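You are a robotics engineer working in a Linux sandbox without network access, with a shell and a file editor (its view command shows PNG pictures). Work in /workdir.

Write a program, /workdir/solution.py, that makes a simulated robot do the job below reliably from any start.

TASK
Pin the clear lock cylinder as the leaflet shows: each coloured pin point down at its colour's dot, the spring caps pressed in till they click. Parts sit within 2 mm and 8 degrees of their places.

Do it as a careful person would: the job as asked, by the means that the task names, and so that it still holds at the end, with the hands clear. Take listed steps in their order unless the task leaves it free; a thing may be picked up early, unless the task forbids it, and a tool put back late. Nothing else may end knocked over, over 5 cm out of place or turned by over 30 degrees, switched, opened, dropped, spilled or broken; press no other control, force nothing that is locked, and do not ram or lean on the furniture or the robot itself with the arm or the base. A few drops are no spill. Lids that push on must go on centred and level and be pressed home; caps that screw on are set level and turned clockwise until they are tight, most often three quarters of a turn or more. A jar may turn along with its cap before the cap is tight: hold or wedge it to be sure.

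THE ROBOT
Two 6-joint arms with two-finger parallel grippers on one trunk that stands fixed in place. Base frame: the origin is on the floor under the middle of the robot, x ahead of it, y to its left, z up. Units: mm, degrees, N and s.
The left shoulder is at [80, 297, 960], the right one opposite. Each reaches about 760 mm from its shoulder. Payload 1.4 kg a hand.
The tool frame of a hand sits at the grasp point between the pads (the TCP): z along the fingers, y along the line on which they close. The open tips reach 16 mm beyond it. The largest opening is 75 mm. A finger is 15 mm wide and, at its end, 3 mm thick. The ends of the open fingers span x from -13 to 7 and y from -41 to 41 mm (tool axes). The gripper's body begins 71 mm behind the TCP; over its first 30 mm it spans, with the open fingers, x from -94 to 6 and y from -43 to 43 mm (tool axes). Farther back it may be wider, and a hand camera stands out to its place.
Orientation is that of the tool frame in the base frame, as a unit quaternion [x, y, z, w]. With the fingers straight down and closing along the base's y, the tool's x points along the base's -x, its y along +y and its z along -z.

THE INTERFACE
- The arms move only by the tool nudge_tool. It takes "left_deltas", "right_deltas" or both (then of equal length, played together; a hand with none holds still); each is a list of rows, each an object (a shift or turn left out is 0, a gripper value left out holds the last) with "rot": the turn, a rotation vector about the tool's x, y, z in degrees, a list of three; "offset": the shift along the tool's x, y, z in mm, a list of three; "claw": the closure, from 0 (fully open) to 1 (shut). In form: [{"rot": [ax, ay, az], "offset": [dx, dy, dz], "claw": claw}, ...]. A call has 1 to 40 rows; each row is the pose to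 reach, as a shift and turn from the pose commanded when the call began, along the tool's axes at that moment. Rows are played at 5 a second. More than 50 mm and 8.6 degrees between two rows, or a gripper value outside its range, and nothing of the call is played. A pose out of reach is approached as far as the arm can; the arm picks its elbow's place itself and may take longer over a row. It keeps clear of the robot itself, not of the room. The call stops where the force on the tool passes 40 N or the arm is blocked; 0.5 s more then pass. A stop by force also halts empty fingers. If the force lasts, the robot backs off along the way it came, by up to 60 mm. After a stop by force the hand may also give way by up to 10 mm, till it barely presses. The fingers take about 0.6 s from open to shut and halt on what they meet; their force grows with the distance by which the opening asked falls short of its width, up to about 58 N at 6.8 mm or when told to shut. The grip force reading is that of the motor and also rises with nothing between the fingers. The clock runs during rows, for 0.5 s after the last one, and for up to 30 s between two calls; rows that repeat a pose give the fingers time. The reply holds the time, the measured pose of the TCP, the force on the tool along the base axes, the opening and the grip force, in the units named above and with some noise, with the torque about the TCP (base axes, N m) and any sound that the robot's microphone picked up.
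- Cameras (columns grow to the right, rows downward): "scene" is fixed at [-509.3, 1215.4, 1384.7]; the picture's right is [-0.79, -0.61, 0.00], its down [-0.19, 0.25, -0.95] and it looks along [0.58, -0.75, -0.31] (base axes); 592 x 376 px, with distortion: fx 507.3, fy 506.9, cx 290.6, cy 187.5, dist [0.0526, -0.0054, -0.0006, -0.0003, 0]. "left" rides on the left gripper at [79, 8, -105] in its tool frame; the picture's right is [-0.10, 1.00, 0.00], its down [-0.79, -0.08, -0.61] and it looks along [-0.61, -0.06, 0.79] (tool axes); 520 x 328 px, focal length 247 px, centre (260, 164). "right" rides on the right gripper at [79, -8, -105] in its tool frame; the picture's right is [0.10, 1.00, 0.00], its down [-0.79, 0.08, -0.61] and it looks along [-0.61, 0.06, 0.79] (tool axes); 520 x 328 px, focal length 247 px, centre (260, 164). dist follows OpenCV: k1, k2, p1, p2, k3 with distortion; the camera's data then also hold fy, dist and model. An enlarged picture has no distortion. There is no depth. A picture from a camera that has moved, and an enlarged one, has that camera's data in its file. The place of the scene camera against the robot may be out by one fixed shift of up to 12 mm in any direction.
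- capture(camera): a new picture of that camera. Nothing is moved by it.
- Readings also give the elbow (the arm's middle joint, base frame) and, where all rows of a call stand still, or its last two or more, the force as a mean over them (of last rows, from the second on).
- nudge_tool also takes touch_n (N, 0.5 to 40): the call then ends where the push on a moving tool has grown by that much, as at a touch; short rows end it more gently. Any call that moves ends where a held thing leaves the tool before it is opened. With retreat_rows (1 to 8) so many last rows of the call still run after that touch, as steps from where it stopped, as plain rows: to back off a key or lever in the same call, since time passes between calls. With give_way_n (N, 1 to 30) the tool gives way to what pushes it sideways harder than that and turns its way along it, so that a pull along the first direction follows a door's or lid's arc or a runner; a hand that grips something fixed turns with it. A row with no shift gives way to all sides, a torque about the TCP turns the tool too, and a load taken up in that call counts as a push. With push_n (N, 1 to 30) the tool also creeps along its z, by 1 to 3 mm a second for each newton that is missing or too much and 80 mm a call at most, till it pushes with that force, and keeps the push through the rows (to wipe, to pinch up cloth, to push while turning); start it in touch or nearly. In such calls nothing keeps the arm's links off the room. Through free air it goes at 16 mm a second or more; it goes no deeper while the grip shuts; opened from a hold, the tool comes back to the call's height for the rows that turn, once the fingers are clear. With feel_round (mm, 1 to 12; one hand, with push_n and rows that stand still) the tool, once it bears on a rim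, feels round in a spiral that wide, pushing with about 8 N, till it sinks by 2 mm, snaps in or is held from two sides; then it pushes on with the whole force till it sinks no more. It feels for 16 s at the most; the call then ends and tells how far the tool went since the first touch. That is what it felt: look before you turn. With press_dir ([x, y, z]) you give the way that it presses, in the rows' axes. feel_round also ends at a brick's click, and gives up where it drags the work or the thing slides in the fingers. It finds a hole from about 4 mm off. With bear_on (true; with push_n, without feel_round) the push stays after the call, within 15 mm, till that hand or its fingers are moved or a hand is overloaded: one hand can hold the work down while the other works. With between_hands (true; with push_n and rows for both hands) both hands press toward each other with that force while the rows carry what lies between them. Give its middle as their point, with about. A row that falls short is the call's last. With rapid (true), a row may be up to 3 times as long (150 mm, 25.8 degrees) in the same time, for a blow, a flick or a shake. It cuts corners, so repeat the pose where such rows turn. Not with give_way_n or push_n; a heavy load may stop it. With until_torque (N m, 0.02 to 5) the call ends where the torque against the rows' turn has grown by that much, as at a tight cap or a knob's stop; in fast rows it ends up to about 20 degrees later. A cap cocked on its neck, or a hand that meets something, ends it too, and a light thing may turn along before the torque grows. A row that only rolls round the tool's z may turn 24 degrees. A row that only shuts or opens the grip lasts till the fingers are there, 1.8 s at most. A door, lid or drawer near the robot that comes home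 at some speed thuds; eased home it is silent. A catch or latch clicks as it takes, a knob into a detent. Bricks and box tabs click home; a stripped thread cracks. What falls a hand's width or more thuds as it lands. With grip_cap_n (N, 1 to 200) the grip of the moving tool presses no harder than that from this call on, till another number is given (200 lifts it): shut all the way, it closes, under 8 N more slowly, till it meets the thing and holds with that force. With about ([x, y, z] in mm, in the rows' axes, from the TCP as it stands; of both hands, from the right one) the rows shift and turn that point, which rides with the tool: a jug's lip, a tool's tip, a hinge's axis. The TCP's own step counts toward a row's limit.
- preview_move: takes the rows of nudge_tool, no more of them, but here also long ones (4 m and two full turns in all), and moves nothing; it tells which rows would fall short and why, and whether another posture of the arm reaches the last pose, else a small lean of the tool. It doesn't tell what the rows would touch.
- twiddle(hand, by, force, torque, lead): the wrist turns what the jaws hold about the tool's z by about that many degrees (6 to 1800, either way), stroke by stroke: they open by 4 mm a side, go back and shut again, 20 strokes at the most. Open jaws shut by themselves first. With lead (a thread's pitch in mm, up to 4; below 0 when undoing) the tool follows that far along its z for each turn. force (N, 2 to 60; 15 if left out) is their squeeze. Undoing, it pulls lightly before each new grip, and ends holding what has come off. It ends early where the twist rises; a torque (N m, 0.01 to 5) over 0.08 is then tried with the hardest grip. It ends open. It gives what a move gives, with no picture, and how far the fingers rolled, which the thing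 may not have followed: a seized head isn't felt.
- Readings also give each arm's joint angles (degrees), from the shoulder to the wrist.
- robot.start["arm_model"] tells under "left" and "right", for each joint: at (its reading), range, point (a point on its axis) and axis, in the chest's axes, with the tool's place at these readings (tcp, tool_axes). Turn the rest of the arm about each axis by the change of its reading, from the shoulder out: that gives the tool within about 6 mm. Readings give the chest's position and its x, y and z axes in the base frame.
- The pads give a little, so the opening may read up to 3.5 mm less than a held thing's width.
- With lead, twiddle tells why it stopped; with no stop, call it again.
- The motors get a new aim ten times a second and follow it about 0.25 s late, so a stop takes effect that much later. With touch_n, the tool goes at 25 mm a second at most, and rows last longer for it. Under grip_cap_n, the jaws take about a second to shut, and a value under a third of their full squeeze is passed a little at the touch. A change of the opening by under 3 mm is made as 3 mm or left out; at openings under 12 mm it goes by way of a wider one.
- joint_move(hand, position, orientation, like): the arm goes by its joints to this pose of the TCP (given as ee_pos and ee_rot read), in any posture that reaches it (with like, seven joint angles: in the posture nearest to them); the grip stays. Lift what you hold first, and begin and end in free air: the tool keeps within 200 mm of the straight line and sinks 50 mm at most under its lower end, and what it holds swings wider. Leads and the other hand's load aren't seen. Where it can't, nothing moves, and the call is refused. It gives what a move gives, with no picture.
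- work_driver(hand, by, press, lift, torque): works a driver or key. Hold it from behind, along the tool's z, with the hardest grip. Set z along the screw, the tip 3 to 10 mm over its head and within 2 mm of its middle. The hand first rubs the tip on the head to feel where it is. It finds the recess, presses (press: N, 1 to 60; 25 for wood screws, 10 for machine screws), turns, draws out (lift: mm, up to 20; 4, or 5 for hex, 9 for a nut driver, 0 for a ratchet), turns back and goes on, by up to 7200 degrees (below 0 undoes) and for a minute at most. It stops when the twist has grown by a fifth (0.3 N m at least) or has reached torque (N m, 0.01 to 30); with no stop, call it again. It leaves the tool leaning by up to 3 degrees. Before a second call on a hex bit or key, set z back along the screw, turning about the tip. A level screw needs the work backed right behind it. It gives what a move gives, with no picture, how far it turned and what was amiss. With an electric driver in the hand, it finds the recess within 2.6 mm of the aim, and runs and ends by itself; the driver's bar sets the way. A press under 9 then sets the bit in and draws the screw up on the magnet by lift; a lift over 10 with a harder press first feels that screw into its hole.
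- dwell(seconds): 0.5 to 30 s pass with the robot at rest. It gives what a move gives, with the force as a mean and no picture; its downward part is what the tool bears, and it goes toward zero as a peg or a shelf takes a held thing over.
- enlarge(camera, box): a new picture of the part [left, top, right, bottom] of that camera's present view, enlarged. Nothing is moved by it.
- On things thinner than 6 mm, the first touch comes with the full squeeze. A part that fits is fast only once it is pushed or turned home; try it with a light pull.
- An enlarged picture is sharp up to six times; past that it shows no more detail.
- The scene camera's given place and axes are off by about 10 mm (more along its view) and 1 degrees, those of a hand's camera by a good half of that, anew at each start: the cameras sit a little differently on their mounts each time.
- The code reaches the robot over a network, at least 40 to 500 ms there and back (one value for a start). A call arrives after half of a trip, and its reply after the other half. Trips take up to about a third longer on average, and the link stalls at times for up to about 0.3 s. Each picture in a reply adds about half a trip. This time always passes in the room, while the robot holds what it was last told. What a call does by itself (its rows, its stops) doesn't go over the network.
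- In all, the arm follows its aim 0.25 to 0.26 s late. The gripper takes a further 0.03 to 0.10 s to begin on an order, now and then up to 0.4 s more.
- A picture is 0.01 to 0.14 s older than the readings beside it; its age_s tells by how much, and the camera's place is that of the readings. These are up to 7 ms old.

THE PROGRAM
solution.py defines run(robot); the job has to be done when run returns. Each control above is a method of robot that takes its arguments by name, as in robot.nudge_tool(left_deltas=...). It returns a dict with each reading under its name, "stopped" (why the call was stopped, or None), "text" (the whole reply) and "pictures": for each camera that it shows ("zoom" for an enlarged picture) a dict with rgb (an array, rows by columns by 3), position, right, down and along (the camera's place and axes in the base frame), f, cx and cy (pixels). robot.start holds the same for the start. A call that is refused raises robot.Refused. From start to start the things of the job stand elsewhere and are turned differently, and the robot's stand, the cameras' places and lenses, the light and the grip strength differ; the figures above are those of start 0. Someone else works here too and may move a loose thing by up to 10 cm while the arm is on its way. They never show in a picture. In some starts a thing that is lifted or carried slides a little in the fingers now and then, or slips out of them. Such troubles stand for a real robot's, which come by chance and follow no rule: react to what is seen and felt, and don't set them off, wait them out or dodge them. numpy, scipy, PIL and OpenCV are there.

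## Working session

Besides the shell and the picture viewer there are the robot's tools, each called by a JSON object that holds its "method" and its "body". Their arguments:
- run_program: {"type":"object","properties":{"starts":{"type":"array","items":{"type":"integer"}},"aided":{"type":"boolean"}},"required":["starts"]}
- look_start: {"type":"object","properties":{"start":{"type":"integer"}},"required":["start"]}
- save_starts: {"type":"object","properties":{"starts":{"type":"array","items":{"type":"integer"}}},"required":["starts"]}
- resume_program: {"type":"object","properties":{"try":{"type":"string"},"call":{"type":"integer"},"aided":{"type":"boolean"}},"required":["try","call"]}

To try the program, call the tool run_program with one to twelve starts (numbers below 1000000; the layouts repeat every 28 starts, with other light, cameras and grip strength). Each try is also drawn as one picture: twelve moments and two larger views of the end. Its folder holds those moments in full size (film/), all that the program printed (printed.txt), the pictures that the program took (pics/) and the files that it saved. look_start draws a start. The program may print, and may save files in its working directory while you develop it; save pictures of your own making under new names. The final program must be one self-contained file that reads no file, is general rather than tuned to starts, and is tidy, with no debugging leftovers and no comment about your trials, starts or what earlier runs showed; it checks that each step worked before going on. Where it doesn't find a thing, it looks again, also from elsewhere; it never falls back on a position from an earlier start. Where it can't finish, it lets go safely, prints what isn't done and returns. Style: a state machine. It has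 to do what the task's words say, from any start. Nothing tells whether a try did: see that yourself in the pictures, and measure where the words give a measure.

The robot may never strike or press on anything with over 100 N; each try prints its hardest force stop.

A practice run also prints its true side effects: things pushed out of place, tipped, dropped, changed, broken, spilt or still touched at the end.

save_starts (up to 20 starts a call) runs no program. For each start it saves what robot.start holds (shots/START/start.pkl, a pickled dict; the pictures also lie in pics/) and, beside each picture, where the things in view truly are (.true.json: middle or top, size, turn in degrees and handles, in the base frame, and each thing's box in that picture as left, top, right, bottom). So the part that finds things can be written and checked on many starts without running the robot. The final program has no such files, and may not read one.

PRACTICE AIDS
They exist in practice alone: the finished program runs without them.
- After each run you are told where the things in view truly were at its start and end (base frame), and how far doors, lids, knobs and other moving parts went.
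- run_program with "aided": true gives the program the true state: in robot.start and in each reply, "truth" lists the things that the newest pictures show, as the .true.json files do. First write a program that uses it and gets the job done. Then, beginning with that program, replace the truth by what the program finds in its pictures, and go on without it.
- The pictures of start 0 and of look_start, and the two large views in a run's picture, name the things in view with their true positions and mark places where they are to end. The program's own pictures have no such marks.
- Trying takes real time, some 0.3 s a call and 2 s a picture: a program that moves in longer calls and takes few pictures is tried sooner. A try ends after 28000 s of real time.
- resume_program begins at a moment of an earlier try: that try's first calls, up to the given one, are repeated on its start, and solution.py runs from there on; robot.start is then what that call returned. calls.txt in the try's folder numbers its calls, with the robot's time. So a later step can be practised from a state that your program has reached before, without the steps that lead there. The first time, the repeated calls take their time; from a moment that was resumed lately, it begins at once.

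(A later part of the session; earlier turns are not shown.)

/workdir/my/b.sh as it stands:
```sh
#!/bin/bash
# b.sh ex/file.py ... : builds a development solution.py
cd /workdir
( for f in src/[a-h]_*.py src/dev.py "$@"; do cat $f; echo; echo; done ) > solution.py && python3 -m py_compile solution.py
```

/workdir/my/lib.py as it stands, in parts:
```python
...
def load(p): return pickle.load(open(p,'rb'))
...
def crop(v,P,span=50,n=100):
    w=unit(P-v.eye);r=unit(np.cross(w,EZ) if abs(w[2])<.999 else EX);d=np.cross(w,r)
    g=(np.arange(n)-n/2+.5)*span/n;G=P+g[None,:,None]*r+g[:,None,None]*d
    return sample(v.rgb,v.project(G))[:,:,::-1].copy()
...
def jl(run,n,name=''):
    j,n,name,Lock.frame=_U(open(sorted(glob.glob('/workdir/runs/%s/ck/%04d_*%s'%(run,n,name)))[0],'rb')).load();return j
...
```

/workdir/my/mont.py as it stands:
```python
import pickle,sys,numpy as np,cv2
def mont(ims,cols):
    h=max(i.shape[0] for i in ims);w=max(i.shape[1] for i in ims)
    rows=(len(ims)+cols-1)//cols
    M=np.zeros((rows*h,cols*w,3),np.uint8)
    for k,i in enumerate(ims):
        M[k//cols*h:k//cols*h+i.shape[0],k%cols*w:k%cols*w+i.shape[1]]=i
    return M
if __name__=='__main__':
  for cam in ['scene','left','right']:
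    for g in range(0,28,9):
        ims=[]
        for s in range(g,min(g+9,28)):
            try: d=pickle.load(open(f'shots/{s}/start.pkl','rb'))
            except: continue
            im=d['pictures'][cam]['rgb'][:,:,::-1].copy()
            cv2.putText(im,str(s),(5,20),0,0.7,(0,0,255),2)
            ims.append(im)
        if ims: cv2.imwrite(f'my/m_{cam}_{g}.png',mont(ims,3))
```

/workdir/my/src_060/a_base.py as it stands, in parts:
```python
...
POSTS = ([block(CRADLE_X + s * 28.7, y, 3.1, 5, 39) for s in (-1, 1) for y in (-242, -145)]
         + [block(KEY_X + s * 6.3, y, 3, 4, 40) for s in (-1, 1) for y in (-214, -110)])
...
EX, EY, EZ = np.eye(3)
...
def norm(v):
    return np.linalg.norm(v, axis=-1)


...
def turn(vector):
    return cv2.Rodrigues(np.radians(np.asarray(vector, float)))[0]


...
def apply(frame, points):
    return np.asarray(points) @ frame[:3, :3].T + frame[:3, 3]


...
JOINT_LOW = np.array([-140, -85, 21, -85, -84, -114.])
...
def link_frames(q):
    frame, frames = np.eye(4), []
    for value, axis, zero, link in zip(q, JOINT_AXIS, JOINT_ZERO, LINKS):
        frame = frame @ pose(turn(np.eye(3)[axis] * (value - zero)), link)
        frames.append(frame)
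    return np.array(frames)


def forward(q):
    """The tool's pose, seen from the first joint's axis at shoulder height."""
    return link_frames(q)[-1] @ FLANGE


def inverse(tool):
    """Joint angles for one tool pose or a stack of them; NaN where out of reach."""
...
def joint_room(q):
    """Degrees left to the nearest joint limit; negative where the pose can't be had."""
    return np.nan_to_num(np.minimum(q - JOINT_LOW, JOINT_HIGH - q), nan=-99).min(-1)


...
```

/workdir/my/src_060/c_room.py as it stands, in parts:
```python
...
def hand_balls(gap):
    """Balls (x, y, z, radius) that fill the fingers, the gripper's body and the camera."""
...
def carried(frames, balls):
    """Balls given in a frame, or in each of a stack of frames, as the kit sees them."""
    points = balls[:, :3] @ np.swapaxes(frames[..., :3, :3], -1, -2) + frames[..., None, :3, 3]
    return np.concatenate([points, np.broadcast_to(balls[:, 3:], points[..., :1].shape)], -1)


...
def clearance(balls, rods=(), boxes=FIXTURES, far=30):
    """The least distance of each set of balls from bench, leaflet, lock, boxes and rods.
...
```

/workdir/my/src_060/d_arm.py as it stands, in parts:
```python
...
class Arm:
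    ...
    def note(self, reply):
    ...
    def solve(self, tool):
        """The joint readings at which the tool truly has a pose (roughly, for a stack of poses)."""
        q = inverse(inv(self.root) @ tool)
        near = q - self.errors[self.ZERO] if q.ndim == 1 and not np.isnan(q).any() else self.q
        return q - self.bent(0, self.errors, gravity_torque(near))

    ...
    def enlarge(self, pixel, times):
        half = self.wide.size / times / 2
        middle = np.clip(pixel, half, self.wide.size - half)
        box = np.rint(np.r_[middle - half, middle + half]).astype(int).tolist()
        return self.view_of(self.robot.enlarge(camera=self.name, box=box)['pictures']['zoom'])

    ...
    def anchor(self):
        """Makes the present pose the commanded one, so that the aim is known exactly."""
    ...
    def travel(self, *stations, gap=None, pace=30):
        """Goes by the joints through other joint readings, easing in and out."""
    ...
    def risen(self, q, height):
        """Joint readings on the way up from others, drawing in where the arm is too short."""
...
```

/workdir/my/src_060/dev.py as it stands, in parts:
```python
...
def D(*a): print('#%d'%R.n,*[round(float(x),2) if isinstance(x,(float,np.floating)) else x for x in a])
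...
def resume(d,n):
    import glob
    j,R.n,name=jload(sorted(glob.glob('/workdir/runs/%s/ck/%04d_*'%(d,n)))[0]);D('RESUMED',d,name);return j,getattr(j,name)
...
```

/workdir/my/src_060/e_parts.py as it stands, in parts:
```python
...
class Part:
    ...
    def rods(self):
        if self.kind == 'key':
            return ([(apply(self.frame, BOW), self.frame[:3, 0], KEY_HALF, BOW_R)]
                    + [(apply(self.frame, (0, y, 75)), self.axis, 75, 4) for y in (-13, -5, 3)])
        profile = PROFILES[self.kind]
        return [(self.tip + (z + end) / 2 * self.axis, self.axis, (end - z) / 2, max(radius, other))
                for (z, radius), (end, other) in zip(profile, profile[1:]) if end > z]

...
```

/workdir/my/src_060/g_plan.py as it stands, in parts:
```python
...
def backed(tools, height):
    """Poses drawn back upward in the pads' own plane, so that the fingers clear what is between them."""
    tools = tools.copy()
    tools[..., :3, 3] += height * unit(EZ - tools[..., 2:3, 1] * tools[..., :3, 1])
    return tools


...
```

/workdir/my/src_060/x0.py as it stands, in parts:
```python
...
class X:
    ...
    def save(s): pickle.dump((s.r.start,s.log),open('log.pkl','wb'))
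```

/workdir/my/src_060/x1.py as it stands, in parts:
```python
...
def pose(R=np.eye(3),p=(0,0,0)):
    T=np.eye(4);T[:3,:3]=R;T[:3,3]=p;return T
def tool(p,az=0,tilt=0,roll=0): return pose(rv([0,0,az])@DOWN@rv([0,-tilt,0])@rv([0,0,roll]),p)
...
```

```bash
cd /workdir; cat > /tmp/t.py <<'EOF'
exec(open('/workdir/my/lib.py').read())
R=np.load('my/rollim.npy');R=R[np.unique(np.round(R[:,1:7]/3),axis=0,return_index=True)[1]];print(len(R))
LO=JOINT_LOW-(6,6,6,6,6,6);
out=[]
for r in R:
    q=r[1:7];T=forward(q)
    for lim,sg in ((r[7],1),(r[8],-1)):
        qn=inverse(T@pose(turn((lim+10*sg)*EZ)));ql=inverse(T@pose(turn(lim*EZ)))
        if joint_room(qn)>2 and abs(qn[5]-q[5]-lim-10*sg)<40: out.append(np.r_[r[0],qn,lim,r[9]])
out=np.array(out);print(len(out));print(out[np.argsort(out[:,4])][::max(1,len(out)//50)].round())
# how near the camera comes to the forearm
def near(q):
    F=link_frames(q);c=carried(forward(q),hand_balls(0)[-5:]);a=F[3,:3,3];b=apply(F[2],(40,0,60))
    t=np.clip((c[:,:3]-a)@(b-a)/norm(b-a)**2,0,1);return (norm(c[:,:3]-a-t[:,None]*(b-a))-c[:,3]).min()
d=np.array([near(r[1:7]) for r in R]);print(np.percentile(d,[0,.1,1,10,50]),near(np.array([-7.8,72.4,30.9,72.7,45.2,-66])),near(np.array([-7.9,71.9,22.8,81.4,45.2,-66.1])))
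print(R[np.argsort(d)[:15]].round())
EOF
OMP_NUM_THREADS=1 python3 /tmp/t.py
```

```text
17317
77
[[   1.  -46.   45.  157.  -82.   12.  102.  100.   36.]
 [  -1.   52.   47.  146.  -81.   -1. -109. -100.   38.]
 [   1.  -46.   44.  156.  -81.   12.   91.   90.   36.]
 [   1.  -46.   43.  158.  -81.   12.  101.  100.   36.]
 [  -1.   52.   47.  145.  -80.   -1.  -99.  -90.   38.]
 [  -1.   52.   47.  145.  -80.   -1.  -89.  -80.   38.]
 [  -1.   52.   45.  146.  -79.   -1.  -99.  -90.   38.]
 [  -1.   48.   46.  153.  -79.   -5. -107. -100.   34.]
 [   1.  -45.   43.  156.  -78.   12.  101.  100.   38.]
 [  -1.   47.   41.  164.  -67.   -9.  -99. -100.   34.]
 [  -1.   48.   35.  168.  -67.  -10. -109. -110.   34.]
 [  -1.   48.   39.  163.  -64.   -9.  -89.  -90.   34.]
 [  -1.   48.   39.  163.  -64.  -10.  -98. -100.   41.]
 [  -1.   48.   37.  162.  -60.  -10.  -89.  -90.   41.]
 [  -1.   64.   29.  156.  -48.  -30.  -98. -120.   44.]
 [  -1.   64.   29.  156.  -48.  -30.  -98. -120.   45.]
 [   1.  -61.   47.  132.  -47.   24.   92.  100.   35.]
 [   1.  -61.   44.  139.  -47.   40.  111.  170.   36.]
 [  -1.   29.   18.  160.  -43.    3.   28.   20.   34.]
 [   1.  -62.   48.  132.  -43.   40.   90.  150.   36.]
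 [   1.  -62.   48.  131.  -42.   40.   80.  140.   36.]
 [  -1.   28.   16.  158.  -37.    4.   37.   30.   41.]
 [  -1.   49.   14.  154.  -36.  -20.   31.    0.   44.]
 [  -1.   49.   13.  154.  -35.  -19.   30.    0.   45.]
 [  -1.   47.   19.  168.  -34.  -15.  -89.  -70.   34.]
 [  -1.   49.    2.  153.  -23.  -20.   30.    0.   44.]
 [  -1.   49.    1.  152.  -22.  -20.   30.    0.   44.]
 [  -1.   34.   11.  159.  -21.   -9.   -2.   10.   34.]
 [  -1.   50.    7.  167.  -21.  -17.  -86.  -70.   34.]
 [  -1.   33.   11.  159.  -21.   -9.   -2.   10.   34.]
 [  -1.   33.   12.  159.  -20.   -8.   -2.   10.   34.]
 [  -1.   36.   11.  159.  -20.   -9.  -10.    0.   34.]
 [   1.  -10.   12.  157.  -20.  -17.   -6.  -20.   37.]
 [  -1.   42.   -0.  167.  -15.   -3.  -98.  -80.   44.]
 [  -1.   41.    0.  167.  -14.   -4.  -98.  -80.   38.]
 [  -1.   26.   10.  156.  -14.    4.   -2.   10.   44.]
 [  -1.   26.   11.  155.  -14.    3.   -2.   10.   38.]
 [  -1.   26.   10.  155.  -13.    3.   -2.   10.   38.]
 [  -1.   26.   10.  155.  -13.    3.   -2.   10.   38.]
 [  -1.   38.    2.  158.  -10.  -11.   -8.    0.   34.]
 [  -1.   33.    2.  157.   -8.   -8.   -2.   10.   34.]
 [   1.  -28.    6.  152.   -5.   -4.   -3.    0.   44.]
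 [  -1.   27.    3.  154.   -5.    3.   -1.   10.   38.]
 [  -1.   29.    1.  155.   -4.    3.   -9.    0.   44.]
 [   1.  -28.    5.  152.   -4.   -4.   -2.    0.   32.]
 [  -1.   26.    2.  154.   -4.    4.   -2.   10.   44.]
 [  -1.   29.    2.  154.   -4.    2.   -8.    0.   38.]
 [  -1.   24.    2.  154.   -3.    4.    5.   20.   38.]
 [   1.  -29.    2.  151.    0.    1.  -13.    0.   30.]
 [   1.  -29.    1.  151.    0.    1.  -13.    0.   30.]
 [   1.  -29.    1.  151.    1.    1.  -13.    0.   30.]
 [   1.  -43.   14.  137.   11.   30.  -27. -110.   32.]
 [   1.  -53.   42.   72.   20.   19.   10.   70.   19.]
 [   1.  -50.   33.  119.   22.   23.  -35. -140.   41.]
 [   1.  -50.   32.  119.   23.   23.  -35. -140.   32.]
 [   1.  -50.   32.  119.   23.   23.  -35. -140.   32.]
 [   1.  -49.   33.  118.   23.   23.  -35. -140.   41.]
 [   1.  -49.   27.  119.   27.   23.  -44. -150.   41.]
 [  -1.   43.   34.  117.   36.  -25.   36.   90.   41.]
 [  -1.   43.   34.  117.   36.  -25.   36.   90.   41.]
 [   1.  -74.   52.   73.   37.   14.   64.    0.   34.]
 [  -1.   58.   44.   90.   39.  -18.   51.   60.   32.]
 [  -1.   45.   75.   36.   40.    0.   38.  110.   41.]
 [  -1.   58.   45.   90.   41.  -19.   52.   60.   37.]
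 [  -1.    0.   75.   37.   57.   30.   43.  120.   38.]
 [  -1.    0.   75.   36.   57.   30.   43.  120.   38.]
 [  -1.    7.   60.   53.   59.    7.  -91.    0.   13.]
 [  -1.    8.   61.   50.   61.    5.  -89.    0.   13.]
 [  -1.    9.   62.   49.   63.    3.  -87.    0.   13.]
 [   1.  -14.   67.   34.   64.  -10.  -37.  -60.   36.]
 [  -1.    9.   62.   47.   65.    1.  -85.    0.   13.]
 [  -1.    0.   79.   23.   66.   29.    3.   80.   38.]
 [   1.  -16.   75.   32.   68.   -8.   33.   90.   45.]
 [   1.  -62.   78.   32.   71.   63.  -31. -110.   35.]
 [  -1.   36.   50.   33.   72.    6.  -34.  -10.   44.]
 [  -1.   37.   60.   29.   76.   24.  -26. -120.   35.]
 [  -1.   37.   60.   29.   77.   24.  -26. -120.   26.]]
[ 57.8   66.86  96.06 108.96 119.69] 130.71528036607015 130.72896518599413
[[  -1.    8.   61.   67.   59.   72.   86.   30. -210.   44.]
 [  -1.    8.   60.   67.   59.   72.   87.   30. -210.   44.]
 [  -1.    8.   62.   67.   58.   71.   86.   30. -210.   44.]
 [  -1.    8.   59.   66.   62.   71.   86.   30. -210.   44.]
 [  -1.    8.   61.   67.   58.   70.   86.   30. -210.   44.]
 [  -1.   57.   64.   55.   54.  -70.  -96.   50.  -20.   35.]
 [  -1.    8.   58.   66.   62.   70.   87.   30. -210.   38.]
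 [  -1.    8.   61.   68.   57.   70.   87.   30. -210.   38.]
 [  -1.    8.   60.   66.   61.   70.   87.   30. -210.   38.]
 [  -1.   57.   65.   54.   54.  -70.  -94.   40.  -20.   35.]
 [  -1.    8.   60.   65.   63.   69.   85.   30. -210.   38.]
 [  -1.   57.   65.   57.   51.  -69.  -96.   60.  -20.   35.]
 [  -1.   56.   63.   56.   53.  -68.  -96.   50.  -20.   35.]
 [  -1.   57.   65.   56.   51.  -67.  -96.   60.  -20.   35.]
 [   1.  -14.   72.   38.   62.  -66.  -98.   10.  -20.   35.]]
```

View /workdir/runs/061_start2025/film/10_658s.png

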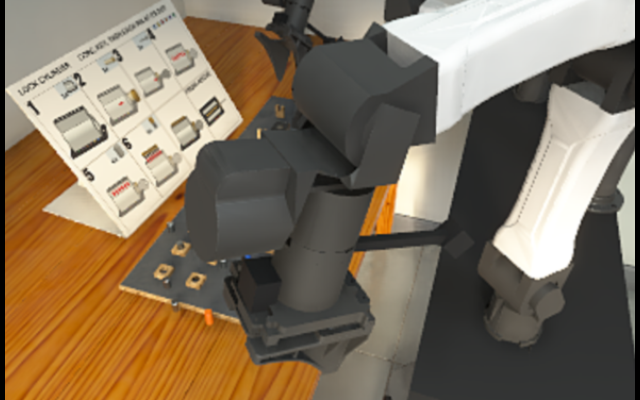

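```bash
cd /workdir; cat > /tmp/t.py <<'EOF'
exec(open('/workdir/my/lib.py').read())
j=jl('061_start2025',311,'recover');arm=j.arm
print('q',arm.q.round(1),'aim',arm.aim.round(1),'lag',arm.lag.round(1))
j0=jl('061_start2025',306,'approach');a=j0.plan.arm
print('q',a.q.round(1),'aim',a.aim.round(1),'goal',a.solve(backed(j0.plan.pick.tool,45)).round(1))
f=open('runs/061_start2025/log.pk','rb');L=[]
try:
    while 1: L.append(pickle.load(f))
except EOFError: pass
for c in (307,308,312):
    n,k,r=L[c-181];print(c,[l for l in r['text'].split('\n') if not l.startswith(('left','chest'))])
n,k,r=L[307-181];T=forward(a.aim)
for row in k['right_deltas']:
    P=T@pose(turn(row['rot']),row['offset']);q=inverse(P);print(q.round(),a.tool(q)[:3,3].round())
EOF
OMP_NUM_THREADS=1 python3 /tmp/t.py; ls runs/049_start2025/pics | head -5
```

```text
q [ -7.8  72.4  30.9  72.7  45.2 -66. ] aim [ -7.5  73.8  29.4  81.3  45.5 -66. ] lag [ 0.3  1.4 -1.5  8.6  0.3 -0. ]
q [-15.9  60.8  67.2  60.9  46.9 102.9] aim [-16.1  59.9  66.9  61.1  46.4 102.8] goal [ -7.7  72.7  29.8  81.8  45.  -66.4]
307 ['time: 657.5', 'right_ee_pos: [586.3, -282.6, 827.6]', 'right_ee_rot: [-0.459, 0.8, 0.289, 0.255]', 'right_ft_force: [-6.2, 1.4, -0.7]', 'right_ft_torque: [-0.13, -0.35, -0.01]', 'right_finger_gap: 73.5', 'right_grasp_force: 0.1', 'right_joint angles: [-7.9, 71.3, 0.0, 31.6, 73.4, 44.8, -66.0]', 'right_elbow: [328.0, -336.8, 1044.0]', "right joints allow a turn about the tool's z of: [10.0, -50.0]"]
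308 ['time: 658.6', 'right_ee_pos: [588.5, -282.2, 821.1]', 'right_ee_rot: [-0.46, 0.8, 0.288, 0.256]', 'right_ft_force: [-5.8, 2.1, -0.9]', 'right_ft_torque: [-0.08, -0.4, 0.0]', 'right_finger_gap: 73.5', 'right_grasp_force: 0.0', 'right_joint angles: [-7.8, 72.4, 0.0, 30.9, 72.7, 44.8, -66.0]', 'right_elbow: [329.0, -336.9, 1040.0]', "right joints allow a turn about the tool's z of: [10.0, -50.0]"]
312 ['time: 663.3', 'right_ee_pos: [614.8, -288.4, 835.1]', 'right_ee_rot: [-0.481, 0.783, 0.248, 0.307]', 'right_ft_force: [4.0, -0.9, -0.5]', 'right_ft_torque: [-0.03, -0.08, -0.03]', 'right_finger_gap: 73.5', 'right_grasp_force: 0.0', 'right_joint angles: [-8.1, 69.8, 0.0, 33.3, 65.1, 44.7, -66.2]', 'right_elbow: [324.9, -337.9, 1051.1]', "right joints allow a turn about the tool's z of: [10.0, -50.0]", 'stops so far: 1, the hardest at 40 N', 'stopped in row 5 (right hand): the force on the tool passed its limit at 40 N (the readings are from after the stop); the commanded pose is now the measured one']
[-16.  62.  66.  62.  46. 101.] [  53. -275.   81.]
[-15.  62.  66.  62.  46.  97.] [  52. -273.   84.]
[-15.  62.  65.  63.  46.  92.] [  50. -271.   87.]
[-15.  62.  64.  63.  46.  88.] [  49. -269.   91.]
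[-15.  63.  63.  64.  46.  83.] [  47. -267.   94.]
[-14.  63.  62.  65.  46.  79.] [  45. -265.   96.]
[-14.  63.  61.  65.  46.  74.] [  43. -264.   99.]
[-14.  63.  60.  66.  46.  69.] [  41. -263.  101.]
[-14.  63.  59.  67.  46.  65.] [  39. -262.  103.]
[-14.  63.  59.  67.  46.  60.] [  37. -261.  105.]
[-13.  63.  58.  68.  46.  56.] [  35. -260.  107.]
[-13.  63.  57.  69.  46.  51.] [  33. -259.  108.]
[-13.  64.  56.  69.  46.  46.] [  31. -259.  110.]
[-13.  64.  55.  70.  46.  42.] [  29. -259.  111.]
[-13.  64.  54.  70.  46.  37.] [  27. -259.  112.]
[-12.  64.  53.  71.  46.  33.] [  26. -259.  113.]
[-12.  64.  52.  72.  46.  28.] [  24. -259.  113.]
[-12.  64.  51.  72.  45.  24.] [  23. -260.  114.]
[-12.  64.  50.  73.  45.  19.] [  22. -261.  114.]
[-12.  65.  50.  74.  45.  14.] [  21. -261.  114.]
[-11.  65.  49.  74.  45.  10.] [  20. -262.  115.]
[-11.  65.  48.  75.  45.   5.] [  20. -263.  115.]
[-11.  65.  47.  76.  45.   1.] [  19. -264.  115.]
[-11.  65.  46.  76.  45.  -4.] [  20. -265.  115.]
[-10.  65.  45.  77.  45.  -9.] [  20. -266.  114.]
[-10.  65.  44.  77.  45. -13.] [  20. -267.  114.]
[-10.  66.  43.  78.  45. -18.] [  21. -268.  114.]
[-10.  66.  42.  79.  45. -22.] [  22. -269.  114.]
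[-10.  66.  42.  79.  45. -27.] [  24. -270.  114.]
[ -9.  66.  41.  80.  45. -32.] [  25. -271.  114.]
[ -9.  66.  40.  81.  45. -36.] [  27. -272.  114.]
[ -9.  66.  39.  81.  45. -41.] [  29. -273.  114.]
[ -9.  66.  38.  82.  45. -45.] [  31. -274.  115.]
[ -9.  67.  37.  83.  45. -50.] [  34. -274.  115.]
[ -8.  67.  36.  83.  45. -54.] [  37. -275.  115.]
[ -8.  67.  35.  84.  45. -59.] [  40. -275.  116.]
[ -8.  67.  34.  85.  44. -64.] [  43. -275.  117.]
[ -8.  68.  33.  84.  44. -67.] [  50. -275.  113.]
[ -8.  72.  29.  83.  45. -66.] [  57. -272.   97.]
[ -8.  73.  29.  82.  45. -66.] [  59. -272.   84.]
000_left.json
000_left.png
000_right.json
000_right.png
000_scene.json
```

```bash
cd /workdir; cat > /tmp/t.py <<'EOF'
import numpy as np
np.set_printoptions(suppress=True,linewidth=200,precision=0)
R=np.load('my/rollim.npy');R=R[np.unique(np.round(R[:,1:7]/6),axis=0,return_index=True)[1]]
S=R[(R[:,4]>69)&(np.abs(R[:,5])>25)];print(S[np.argsort(S[:,5])])
EOF
python3 /tmp/t.py; python3 - <<'EOF'
from PIL import Image
import glob
a=Image.open('/workdir/runs/061_start2025/film/10_658s.png').crop((180,0,400,130)).resize((880,520),Image.LANCZOS)
b=Image.open('/workdir/runs/061_start2025/film/11_683s.png').crop((130,0,350,130)).resize((880,520),Image.LANCZOS)
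c=Image.new('RGB',(1760,520));c.paste(a,(0,0));c.paste(b,(880,0));c.save('/workdir/my/a.png')
EOF
ls runs/061_start2025/pics | tail -30
```

```text
[[  -1.   48.   46. ...  200.  -40.   34.]
 [  -1.   48.   48. ...  200.  -40.   38.]
 [  -1.    5.   42. ...   20. -220.   12.]
 ...
 [  -1.  -11.   73. ...   10.  -50.   61.]
 [  -1.  -11.   72. ...    0.  -50.   61.]
 [  -1.  -40.   38. ...  200.  -40.   12.]]
330_right.json
330_right.png
331_zoom.json
331_zoom.png
332_zoom.json
332_zoom.png
340_right.json
340_right.png
341_zoom.json
341_zoom.png
342_zoom.json
342_zoom.png
352_right.json
352_right.png
353_zoom.json
353_zoom.png
354_zoom.json
354_zoom.png
359_right.json
359_right.png
360_zoom.json
360_zoom.png
361_zoom.json
361_zoom.png
363_right.json
363_right.png
364_zoom.json
364_zoom.png
365_zoom.json
365_zoom.png
```

View /workdir/my/a.png

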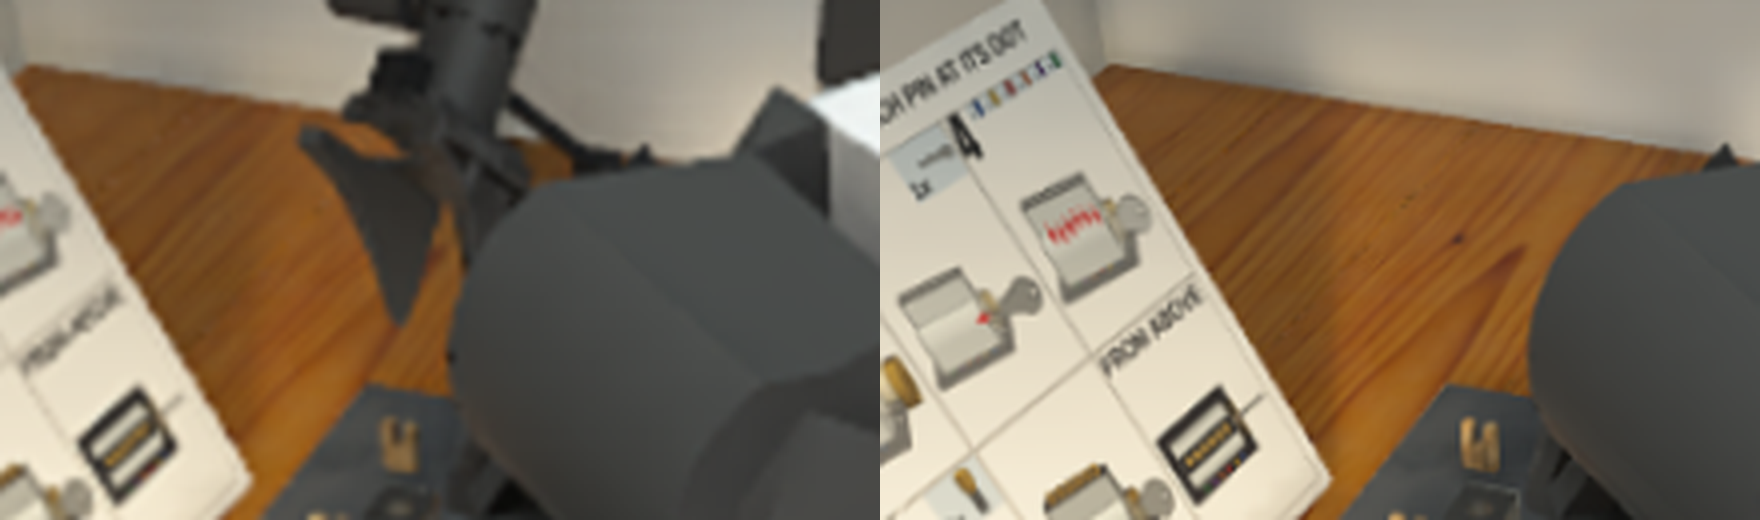

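```bash
cd /workdir; cat > /tmp/t.py <<'EOF'
import numpy as np,sys
np.set_printoptions(suppress=True,linewidth=200,precision=0,threshold=sys.maxsize)
R=np.load('my/rollim.npy')
print('max q4 by q5 (rows) and q6 (cols)')
for a in range(-80,80,10):
    row=[]
    for b in range(-120,120,20):
        S=R[(R[:,5]>=a)&(R[:,5]<a+10)&(R[:,6]>=b)&(R[:,6]<b+20)]
        row.append('%3d'%S[:,4].max() if len(S) else '  .')
    print('%4d'%a,' '.join(row))
S=R[(R[:,9]==61)&(R[:,4]>60)&(np.abs(R[:,5])>30)];print(S)
EOF
python3 /tmp/t.py
```

```text
max q4 by q5 (rows) and q6 (cols)
 -80   .   .   .   .   .   .   .   .   .   .   .   .
 -70   .  62  42   .   .   .   .   .   .   .   .   .
 -60   .  62  72   .   .   .   .   .   .   .  32  -7
 -50   .  70   .   .   .  44 -69   .   .  27  76   .
 -40  79  80  74  78   .  52  77  67  73  77   .   .
 -30  80  79  80  83  81  83  57  60  67  75  69  68
 -20  79  77  80  80  80  81  73  80  80  79  80  81
 -10  63  74  72  82  83  83  84  84  82  80  78  81
   0  76  61  77  73  85  85  82  80  80  83  81  78
  10  71  72  73  76  75  82  82  82  84  84  84  79
  20  72  79  75  80  78  64  80  83  81  83  84  80
  30  50  77  63  56  -2  74  68  78  78  78  80  69
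  40  49  47  73   .  28 -69  65  71   .  73  80  70
  50   .  62  75   .   .   .   .   .   .   .  63  63
  60   .   .   .   .   .   .   .   .   .  64  67  38
  70   .   .   .   .   .   .   .   .   .   .  62   .
[[  -1.  -13.   42.   62.   80.   45.   95.   20.  -40.   61.]
 [  -1.  -16.   61.   67.   61.   47.  103.   10. -100.   61.]
 [  -1.   -8.   71.   32.   73.   45.  -66.   10.  -50.   61.]
 [  -1.   -8.   72.   31.   73.   45.  -66.   10.  -50.   61.]
 [  -1.   -8.   70.   33.   65.   45.  -66.   10.  -50.   61.]
 [  -1.  -11.   73.   36.   76.   55.  -68.   10.  -50.   61.]
 [  -1.  -11.   72.   28.   70.   55.  -68.    0.  -50.   61.]]
```

```bash
cd /workdir; cat > ex/wrist.py <<'EOF'
@dev
def run(robot):
    j,s=resume('061_start2025',306);arm=j.arm;left=arm.other
    left.travel(np.array([80,0,100,70,0,0.]))
    def show(tag):
        D(tag,'q',arm.q.round(1),'lag',arm.lag.round(1),'F',arm.reply['right_ft_force'],arm.tool()[:3,3].round())
    def pic(tag):
        p=robot.enlarge(camera='scene',box=[200,60,440,212])['pictures']['zoom'];cv2.imwrite(tag+'.png',p['rgb'][:,:,::-1])
    arm.travel(np.array([-8,45,70,60,45,103.]));show('up')
    for q6 in (103,0,-66):
        for q4 in (60,70,76,82):
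            arm.travel(np.array([-8,45,60,q4,45,q6]));show('high')
        pic('h%d'%q6)
        arm.travel(np.array([-8,45,60,60,45,q6]))
    arm.travel(np.array([-8,62,30,60,45,-66]));show('far')
    for q2,q4 in ((62,70),(62,76),(62,82),(66,82),(69,82)):
        arm.travel(np.array([-8,q2,30,q4,45,-66]));show('far')
    pic('far')
    arm.travel(np.array([-8,55,30,70,45,-66]))
EOF
my/b.sh ex/wrist.py; cat > /tmp/t.py <<'EOF'
exec(open('/workdir/my/lib.py').read())
j=jl('061_start2025',322,'recover');arm=j.arm
print('q',arm.q.round(1),'aim',arm.aim.round(1),'lag',arm.lag.round(1))
j=jl('061_start2025',306,'approach');arm=j.arm
for q in ([-8,45,70,60,45,103.],[-8,45,60,82,45,0],[-8,45,60,82,45,-66],[-8,62,30,60,45,-66],[-8,69,30,82,45,-66]):
    q=np.array(q,float);print(arm.tool(q)[:3,3].round(),clearance(carried(arm.tool(q),hand_balls(74)),j.rods()))
print(POSTS)
EOF
OMP_NUM_THREADS=1 python3 /tmp/t.py
```

```text
q [-10.9  72.9  36.   75.5  54.9 -67.6] aim [-11.1  73.   35.9  75.6  55.5 -67.5] lag [-0.1  0.1 -0.1  0.1  0.6  0.1]
[  59. -218.  193.] 30.0
[ -31. -237.  219.] 30.0
[ -16. -267.  186.] 30.0
[ 156. -291.  181.] 30.0
[  65. -278.  114.] 30.0
[(-136.79999999999998, -247, 0, -130.6, -237, 39), (-136.79999999999998, -150, 0, -130.6, -140, 39), (-79.39999999999999, -247, 0, -73.2, -237, 39), (-79.39999999999999, -150, 0, -73.2, -140, 39), (72.7, -218, 0, 78.7, -210, 40), (72.7, -114, 0, 78.7, -106, 40), (85.3, -218, 0, 91.3, -210, 40), (85.3, -114, 0, 91.3, -106, 40)]
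```

{"method": "resume_program", "body": {"try": "061_start2025", "call": 306}}

```text
start 2025: the program ran to its end; ended at 711 s after 28 calls; force stops 0; side effects: none; picture: runs/062_start2025/film.png
truly, at the start (base frame, mm): cylinder core middle [395.0, -204.0, 780.0], turned -90.0 degrees; giant key middle [582.0, -181.0, 780.0], turned -90.0 degrees; green key pin middle [411.0, 199.0, 763.0], turned 64.0 degrees; driver pin middle [533.0, 346.0, 750.0], turned 56.0 degrees; purple key pin middle [476.0, 163.0, 768.0], turned 41.0 degrees; driver pin middle [498.0, 250.0, 761.0], turned -150.0 degrees; orange key pin middle [472.0, 352.0, 754.0], turned -44.0 degrees; driver pin middle [506.0, 193.0, 761.0], turned 167.0 degrees; red key pin middle [380.0, 387.0, 750.0], turned 137.0 degrees; driver pin middle [563.0, 318.0, 761.0], turned 37.0 degrees; yellow key pin middle [341.0, 260.0, 762.0], turned -176.0 degrees; driver pin middle [583.0, 240.0, 761.0], turned -90.0 degrees; blue key pin middle [468.0, 222.0, 766.0], turned 74.0 degrees; driver pin middle [623.0, 204.0, 761.0], turned 177.0 degrees; spring cap middle [330.0, 122.0, 754.0], turned -178.0 degrees; spring cap middle [343.0, 93.0, 757.0], turned 139.0 degrees
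truly, at the end (base frame, mm): cylinder core middle [495.0, 31.0, 798.0], turned -90.0 degrees; giant key middle [520.0, -201.0, 754.0], turned -94.0 degrees; green key pin middle [411.0, 199.0, 763.0], turned 64.0 degrees; driver pin middle [533.0, 346.0, 750.0], turned 56.0 degrees; purple key pin middle [476.0, 163.0, 768.0], turned 42.0 degrees; driver pin middle [498.0, 250.0, 761.0], turned -150.0 degrees; orange key pin middle [472.0, 352.0, 754.0], turned -44.0 degrees; driver pin middle [506.0, 193.0, 761.0], turned 167.0 degrees; red key pin middle [380.0, 387.0, 750.0], turned 137.0 degrees; driver pin middle [563.0, 318.0, 761.0], turned 37.0 degrees; yellow key pin middle [341.0, 260.0, 762.0], turned -176.0 degrees; driver pin middle [583.0, 240.0, 761.0], turned -90.0 degrees; blue key pin middle [468.0, 222.0, 766.0], turned 74.0 degrees; driver pin middle [623.0, 204.0, 761.0], turned 177.0 degrees; spring cap middle [378.0, 76.0, 771.0], turned 159.0 degrees; spring cap middle [343.0, 94.0, 757.0], turned 100.0 degrees
```

```bash
cd /workdir; cut -c1-200 runs/062_start2025/out.txt; head -3 runs/061_start2025/calls.txt | cut -c1-150; sed -n '178,186p' runs/061_start2025/calls.txt | cut -c1-120; tail -22 runs/061_start2025/calls.txt | cut -c1-120
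```

```text
#306 RESUMED 061_start2025 choose
#308 up q [ -8.   46.4  74.2  55.8  44.5 103.2] lag [ 0.3 -2.5 -3.8  4.7 -0.  -0.6] F [3.7, -0.6, -1.7] [  54. -221.  161.]
#309 high q [ -7.9  45.5  65.1  55.5  44.6 103.1] lag [ 0.  -1.6 -5.5  5.   0.9 -0.5] F [-1.0, 0.1, -0.6] [  88. -225.  211.]
#310 high q [ -8.1  45.1  65.6  64.5  44.6 103.1] lag [-0.1 -1.2 -6.   6.   0.9 -0.5] F [2.1, -0.4, -0.2] [  62. -221.  208.]
#311 high q [ -7.8  45.   65.1  70.9  44.6 103.3] lag [ 0.1 -1.1 -5.5  5.6  0.9 -0.8] F [1.4, -1.6, 0.1] [  46. -218.  211.]
#312 high q [ -8.1  45.1  65.3  77.   44.6 103.3] lag [-0.2 -0.6 -5.7  5.5  0.9 -0.7] F [-1.2, 0.7, 0.2] [  28. -216.  212.]
#315 high q [-8.  45.1 65.5 55.4 44.7  0.5] lag [-0.3 -0.6 -5.9  5.1  0.8 -0.9] F [-1.8, 1.3, 0.2] [  35. -246.  175.]
#316 high q [-8.1 44.9 65.3 64.9 44.6  0.3] lag [-0.1 -1.  -5.7  5.6  0.9 -0.7] F [0.7, 0.1, -1.5] [   4. -243.  181.]
#317 high q [-7.8 46.3 64.8 71.1 44.6  0.1] lag [ 0.1 -0.2 -5.2  5.4  0.9 -0.6] F [-1.5, 1.5, -0.1] [ -14. -241.  181.]
#318 high q [-8.  45.4 65.8 76.3 44.7  0.4] lag [-0.3 -1.4 -6.2  6.2  0.8 -0.9] F [-2.8, 1.3, -1.0] [ -34. -238.  189.]
#321 high q [ -7.8  45.   64.8  55.8  44.7 -65.7] lag [ 0.1 -1.1 -5.2  4.7  0.8 -0.7] F [3.1, -0.6, -0.5] [  63. -280.  154.]
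#322 high q [ -8.1  45.1  65.2  65.   44.6 -65.8] lag [-0.2 -0.6 -5.6  5.5  0.9 -0.6] F [-3.7, 1.8, -0.8] [  26. -275.  152.]
#323 high q [ -7.7  45.   66.5  70.   44.6 -65.7] lag [ 0.  -1.1 -6.9  6.5  0.9 -0.7] F [-0.8, 0.2, -1.7] [   2. -271.  150.]
#324 high q [ -8.   45.   65.5  76.6  44.6 -65.7] lag [-0.3 -0.6 -5.9  5.9  0.9 -0.8] F [-2.6, 0.8, -1.1] [ -18. -268.  159.]
#327 far q [ -8.1  60.6  40.1  53.4  44.7 -66.4] lag [ -0.    2.5 -10.5   7.1   0.8  -0.1] F [-7.1, 2.4, -1.1] [ 149. -292.  144.]
#328 far q [ -7.8  61.   41.6  61.8  44.6 -65.5] lag [  0.    2.2 -12.    8.7   0.9  -0.1] F [3.0, -0.4, -0.8] [ 112. -287.  127.]
#329 far q [ -8.1  60.9  40.9  67.7  44.6 -65.6] lag [ -0.2   2.3 -11.3   8.8   0.9  -0.8] F [1.1, -1.5, 0.2] [  92. -284.  129.]
#330 far q [ -7.8  61.5  40.5  74.1  44.6 -66. ] lag [  0.1   1.7 -10.9   8.4   0.9  -0.4] F [1.0, -0.6, -0.4] [  69. -281.  127.]
#331 far q [ -8.1  65.5  38.5  75.6  44.6 -65.9] lag [-0.2  1.7 -8.9  6.9  0.9 -0.3] F [-6.0, 2.0, 0.1] [  64. -280.  104.]
#332 far q [ -7.8  68.7  38.1  75.5  44.6 -65.8] lag [ 0.1  1.5 -8.5  7.   0.9 -0.6] F [-1.7, 0.5, -0.7] [  60. -279.   80.]
calls 334 real 32 cpu 1
1 0.9 s joint_move
2 2.0 s joint_move
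3 5.5 s nudge_tool
178 373.6 s nudge_tool
179 375.1 s nudge_tool
180 376.9 s nudge_tool
181 379.9 s nudge_tool
182 380.3 s capture
183 380.9 s enlarge
184 381.4 s enlarge
185 384.7 s nudge_tool
186 388.4 s nudge_tool
303 641.2 s nudge_tool
304 643.5 s nudge_tool
305 644.7 s nudge_tool
306 647.8 s nudge_tool
307 657.5 s nudge_tool
308 658.6 s nudge_tool
309 658.9 s capture
310 659.5 s enlarge
311 660.1 s enlarge
312 663.3 s nudge_tool
313 664.3 s joint_move
314 665.4 s joint_move
315 668.6 s nudge_tool
316 668.9 s capture
317 669.4 s enlarge
318 670.0 s enlarge
319 672.1 s dwell
320 672.4 s capture
321 672.9 s enlarge
322 673.4 s enlarge
323 676.2 s nudge_tool
324 682.7 s nudge_tool
```

```bash
cd /workdir; cat > ex/wrist.py <<'EOF'
@dev
def run(robot):
    j,s=resume('061_start2025',306);arm=j.arm;left=arm.other
    q0=arm.q.copy()
    arm.note(robot.start);arm.anchor();left.note(robot.start);left.anchor()
    left.travel(np.array([80,0,100,70,0,0.]))
    def show(tag):
        D(tag,'q',arm.q.round(1),'lag',arm.lag.round(1),'F',arm.reply['right_ft_force'],arm.tool()[:3,3].round())
    def pic(tag):
        p=robot.enlarge(camera='scene',box=[200,60,440,212])['pictures']['zoom'];cv2.imwrite(tag+'.png',p['rgb'][:,:,::-1])
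    arm.travel(np.array([-8,45,70,60,45,103.]));show('up')
    for q4 in (70,76,82,85):
        arm.travel(np.array([-8,45,60,q4,45,-66]));show('high')
    for q2,q4 in ((62,76),(62,82),(66,82),(69,82),(72.7,82)):
        arm.travel(np.array([-8,q2,30,q4,45,-66]));show('far')
    pic('far')
    arm.travel(np.array([-8,55,40,70,45,-66]))
    arm.travel(np.array([-16,50,67,61,47,103]));arm.travel(q0);show('start')
    goal=np.array([-7.7,72.7,29.8,81.8,45,-66.4])
    arm.travel(*arm.risen(goal,40)[::-1],goal);show('same')
    pic('same')
    arm.travel(*arm.risen(arm.q,40));show('risen')
    arm.travel(np.array([-8,55,40,70,45,-66]))
EOF
my/b.sh ex/wrist.py
```

```text
(no output)
```

{"method": "resume_program", "body": {"try": "061_start2025", "call": 306}}

```text
start 2025: the program ran to its end; ended at 714 s after 22 calls; force stops 0; side effects: none; picture: runs/063_start2025/film.png
truly, at the start (base frame, mm): cylinder core middle [395.0, -204.0, 780.0], turned -90.0 degrees; giant key middle [582.0, -181.0, 780.0], turned -90.0 degrees; green key pin middle [411.0, 199.0, 763.0], turned 64.0 degrees; driver pin middle [533.0, 346.0, 750.0], turned 56.0 degrees; purple key pin middle [476.0, 163.0, 768.0], turned 41.0 degrees; driver pin middle [498.0, 250.0, 761.0], turned -150.0 degrees; orange key pin middle [472.0, 352.0, 754.0], turned -44.0 degrees; driver pin middle [506.0, 193.0, 761.0], turned 167.0 degrees; red key pin middle [380.0, 387.0, 750.0], turned 137.0 degrees; driver pin middle [563.0, 318.0, 761.0], turned 37.0 degrees; yellow key pin middle [341.0, 260.0, 762.0], turned -176.0 degrees; driver pin middle [583.0, 240.0, 761.0], turned -90.0 degrees; blue key pin middle [468.0, 222.0, 766.0], turned 74.0 degrees; driver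 pin middle [623.0, 204.0, 761.0], turned 177.0 degrees; spring cap middle [330.0, 122.0, 754.0], turned -178.0 degrees; spring cap middle [343.0, 93.0, 757.0], turned 139.0 degrees
truly, at the end (base frame, mm): cylinder core middle [495.0, 31.0, 798.0], turned -90.0 degrees; giant key middle [520.0, -201.0, 754.0], turned -94.0 degrees; green key pin middle [411.0, 199.0, 763.0], turned 64.0 degrees; driver pin middle [533.0, 346.0, 750.0], turned 56.0 degrees; purple key pin middle [476.0, 163.0, 768.0], turned 42.0 degrees; driver pin middle [498.0, 250.0, 761.0], turned -150.0 degrees; orange key pin middle [472.0, 352.0, 754.0], turned -44.0 degrees; driver pin middle [506.0, 193.0, 761.0], turned 167.0 degrees; red key pin middle [380.0, 387.0, 750.0], turned 137.0 degrees; driver pin middle [563.0, 318.0, 761.0], turned 37.0 degrees; yellow key pin middle [341.0, 260.0, 762.0], turned -176.0 degrees; driver pin middle [583.0, 240.0, 761.0], turned -90.0 degrees; blue key pin middle [468.0, 222.0, 766.0], turned 74.0 degrees; driver pin middle [623.0, 204.0, 761.0], turned 177.0 degrees; spring cap middle [378.0, 76.0, 771.0], turned 159.0 degrees; spring cap middle [343.0, 94.0, 757.0], turned 100.0 degrees
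```

```bash
cd /workdir; cut -c1-200 runs/063_start2025/out.txt
```

```text
#306 RESUMED 061_start2025 choose
#310 up q [ -8.1  45.4  70.4  60.   45.  102.7] lag [ 0.4 -1.5 -0.   0.5 -0.5 -0.1] F [1.1, -0.2, -0.4] [  58. -222.  188.]
#311 high q [ -8.1  44.2  60.5  69.8  44.9 -65.6] lag [ 0.2 -0.3 -0.9  0.7 -0.2 -0.8] F [1.1, -0.5, -1.1] [  28. -277.  180.]
#312 high q [ -8.1  45.2  60.   75.9  45.1 -66.2] lag [ 0.3  0.9 -0.4  0.6  0.4 -0.2] F [0.3, 0.0, 0.2] [   7. -273.  180.]
#313 high q [ -7.9  45.   59.8  82.   44.9 -65.8] lag [ 0.1 -1.1 -0.   0.5 -0.4  0.2] F [4.1, -0.7, 0.5] [ -15. -269.  187.]
#314 high q [ -8.2  44.8  60.7  82.2  45.  -66. ] lag [-0.1 -0.3 -0.3  3.3  0.5 -0.4] F [2.4, -0.8, 0.2] [ -18. -268.  185.]
#315 far q [ -7.9  61.5  30.8  73.4  45.1 -66.2] lag [ 0.2  1.6 -1.2  2.1  0.2 -0. ] F [-6.8, 0.2, -1.9] [ 105. -286.  173.]
#316 far q [ -8.1  63.1  27.9  73.1  44.8 -65.7] lag [-0.1  0.1  1.7  9.4 -0.3  0.1] F [-3.2, 1.0, -1.2] [ 115. -287.  173.]
#317 far q [ -7.9  67.3  30.2  73.7  45.1 -66. ] lag [ 0.2 -0.1  0.2  8.8  0.4 -0.5] F [-7.2, 2.8, -2.5] [ 101. -285.  126.]
#318 far q [ -8.2  68.9  30.3  73.2  44.8 -66.2] lag [-0.1  1.3 -0.7  9.3 -0.3 -0.2] F [-2.9, 2.0, -0.1] [  99. -285.  111.]
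#319 far q [ -7.9  73.7  29.3  72.4  45.1 -65.8] lag [ 0.2  0.3  0.3 10.1  0.4  0.3] F [-4.2, 1.2, -1.2] [  96. -284.   74.]
#323 start q [-15.8  61.   67.7  61.3  46.8 103.3] lag [ 0.2  0.9 -0.1  0.1 -0.4  0. ] F [2.8, -0.8, -0.4] [  54. -280.   86.]
#325 same q [ -7.8  73.4  28.9  71.9  45.  -66.1] lag [0.4 0.5 0.5 9.4 0.5 0.1] F [-2.1, 0.9, -1.2] [ 101. -284.   79.]
#327 risen q [ -8.1  69.5  29.   71.9  45.1 -66.7] lag [-0.1 -1.6 -1.3  5.6  0.2 -0.1] F [2.3, 0.1, -2.6] [ 107. -285.  110.]
calls 328 real 30 cpu 1
```

```bash
cd /workdir; cat > /tmp/t.py <<'EOF'
import numpy as np,sys
np.set_printoptions(suppress=True,linewidth=200,precision=0,threshold=sys.maxsize)
R=np.load('my/rollim.npy')
print('max q4 by q3 (rows) and q5 (cols)')
for a in range(15,80,5):
    row=[]
    for b in range(-70,80,10):
        S=R[(R[:,3]>=a)&(R[:,3]<a+5)&(R[:,5]>=b)&(R[:,5]<b+10)]
        row.append('%3d'%S[:,4].max() if len(S) else '  .')
    print('%4d'%a,' '.join(row))
EOF
python3 /tmp/t.py; python3 - <<'EOF'
import pickle
f=open('/workdir/runs/063_start2025/log.pk','rb');L=[]
try:
    while 1: L.append(pickle.load(f))
except EOFError: pass
for c in (313,314,316,319): print(c,[l for l in L[c-306][2]['text'].split('\n') if not l.startswith(('left','chest'))])
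EOF
```

```text
max q4 by q3 (rows) and q5 (cols)
  15   .   .   .   .   .   .  74   .   .   .   .   .   .   .   .
  20   .   .   .   .   .  74   .  78  69   .   .   .   .   .   .
  25   .   .   .  77   .  51  77  73  71   .  58   .  70   .   .
  30   .   .   .  77   .  80  84  83  76  72  77  73   .   .   .
  35  62   .   .  73  57  79  80  82  84  77  77   .  75   .   .
  40  57   .   .  74  80  79  82  85  82  80  63  73  63   .   .
  45   .   .   .  79  80  80  83  84  83  83  78  71  62  67   .
  50  54   .  64  79  79  80  82  85  80  84  80  65   .  64   .
  55  54   .  65  76  83  79  80  82  84  83  69  71   .  59   .
  60   .  62  70  71  79  78  83  79  81  80  80  80   .  62   .
  65   .   .   .  78  83  80  83  83  84  81  71  60   .  61  62
  70   .   .  54  80  78  79  82  83  80  79  78  37   .   .   .
  75   .  72  76  75  81  81  82  82  81  79  68  57  39   .   .
313 ['time: 672.5', 'right_ee_pos: [483.1, -268.6, 925.7]', 'right_ee_rot: [-0.427, 0.818, 0.338, 0.185]', 'right_ft_force: [4.1, -0.7, 0.5]', 'right_ft_torque: [-0.01, 0.01, 0.0]', 'right_finger_gap: 74.1', 'right_grasp_force: 0.0', 'right_joint angles: [-7.9, 45.0, 0.0, 59.8, 82.0, 45.1, -65.8]', 'right_elbow: [265.1, -327.9, 1147.0]', "right joints allow a turn about the tool's z of: [190.0, -50.0]"]
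314 ['time: 674.2', 'right_ee_pos: [479.1, -270.1, 923.9]', 'right_ee_rot: [-0.423, 0.819, 0.343, 0.18]', 'right_ft_force: [2.4, -0.8, 0.2]', 'right_ft_torque: [-0.02, -0.1, 0.0]', 'right_finger_gap: 74.1', 'right_grasp_force: 0.0', 'right_joint angles: [-8.2, 44.8, 0.0, 60.7, 82.2, 45.0, -66.0]', 'right_elbow: [264.1, -328.9, 1147.0]', "right joints allow a turn about the tool's z of: [190.0, -50.0]"]
316 ['time: 678.6', 'right_ee_pos: [611.6, -289.2, 918.5]', 'right_ee_rot: [-0.487, 0.777, 0.224, 0.329]', 'right_ft_force: [-3.2, 1.0, -1.2]', 'right_ft_torque: [-0.08, -0.5, -0.02]', 'right_finger_gap: 74.1', 'right_grasp_force: 0.0', 'right_joint angles: [-8.1, 63.1, 0.0, 27.9, 73.1, 45.2, -65.7]', 'right_elbow: [313.2, -336.0, 1079.1]', "right joints allow a turn about the tool's z of: [10.0, -50.0]"]
319 ['time: 684.8', 'right_ee_pos: [592.7, -284.0, 817.2]', 'right_ee_rot: [-0.461, 0.8, 0.284, 0.26]', 'right_ft_force: [-4.2, 1.2, -1.2]', 'right_ft_torque: [-0.07, -0.48, 0.01]', 'right_finger_gap: 74.1', 'right_grasp_force: 0.1', 'right_joint angles: [-7.9, 73.7, 0.0, 29.3, 72.4, 44.9, -65.8]', 'right_elbow: [331.0, -338.1, 1034.1]', "right joints allow a turn about the tool's z of: [10.0, -50.0]"]
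```

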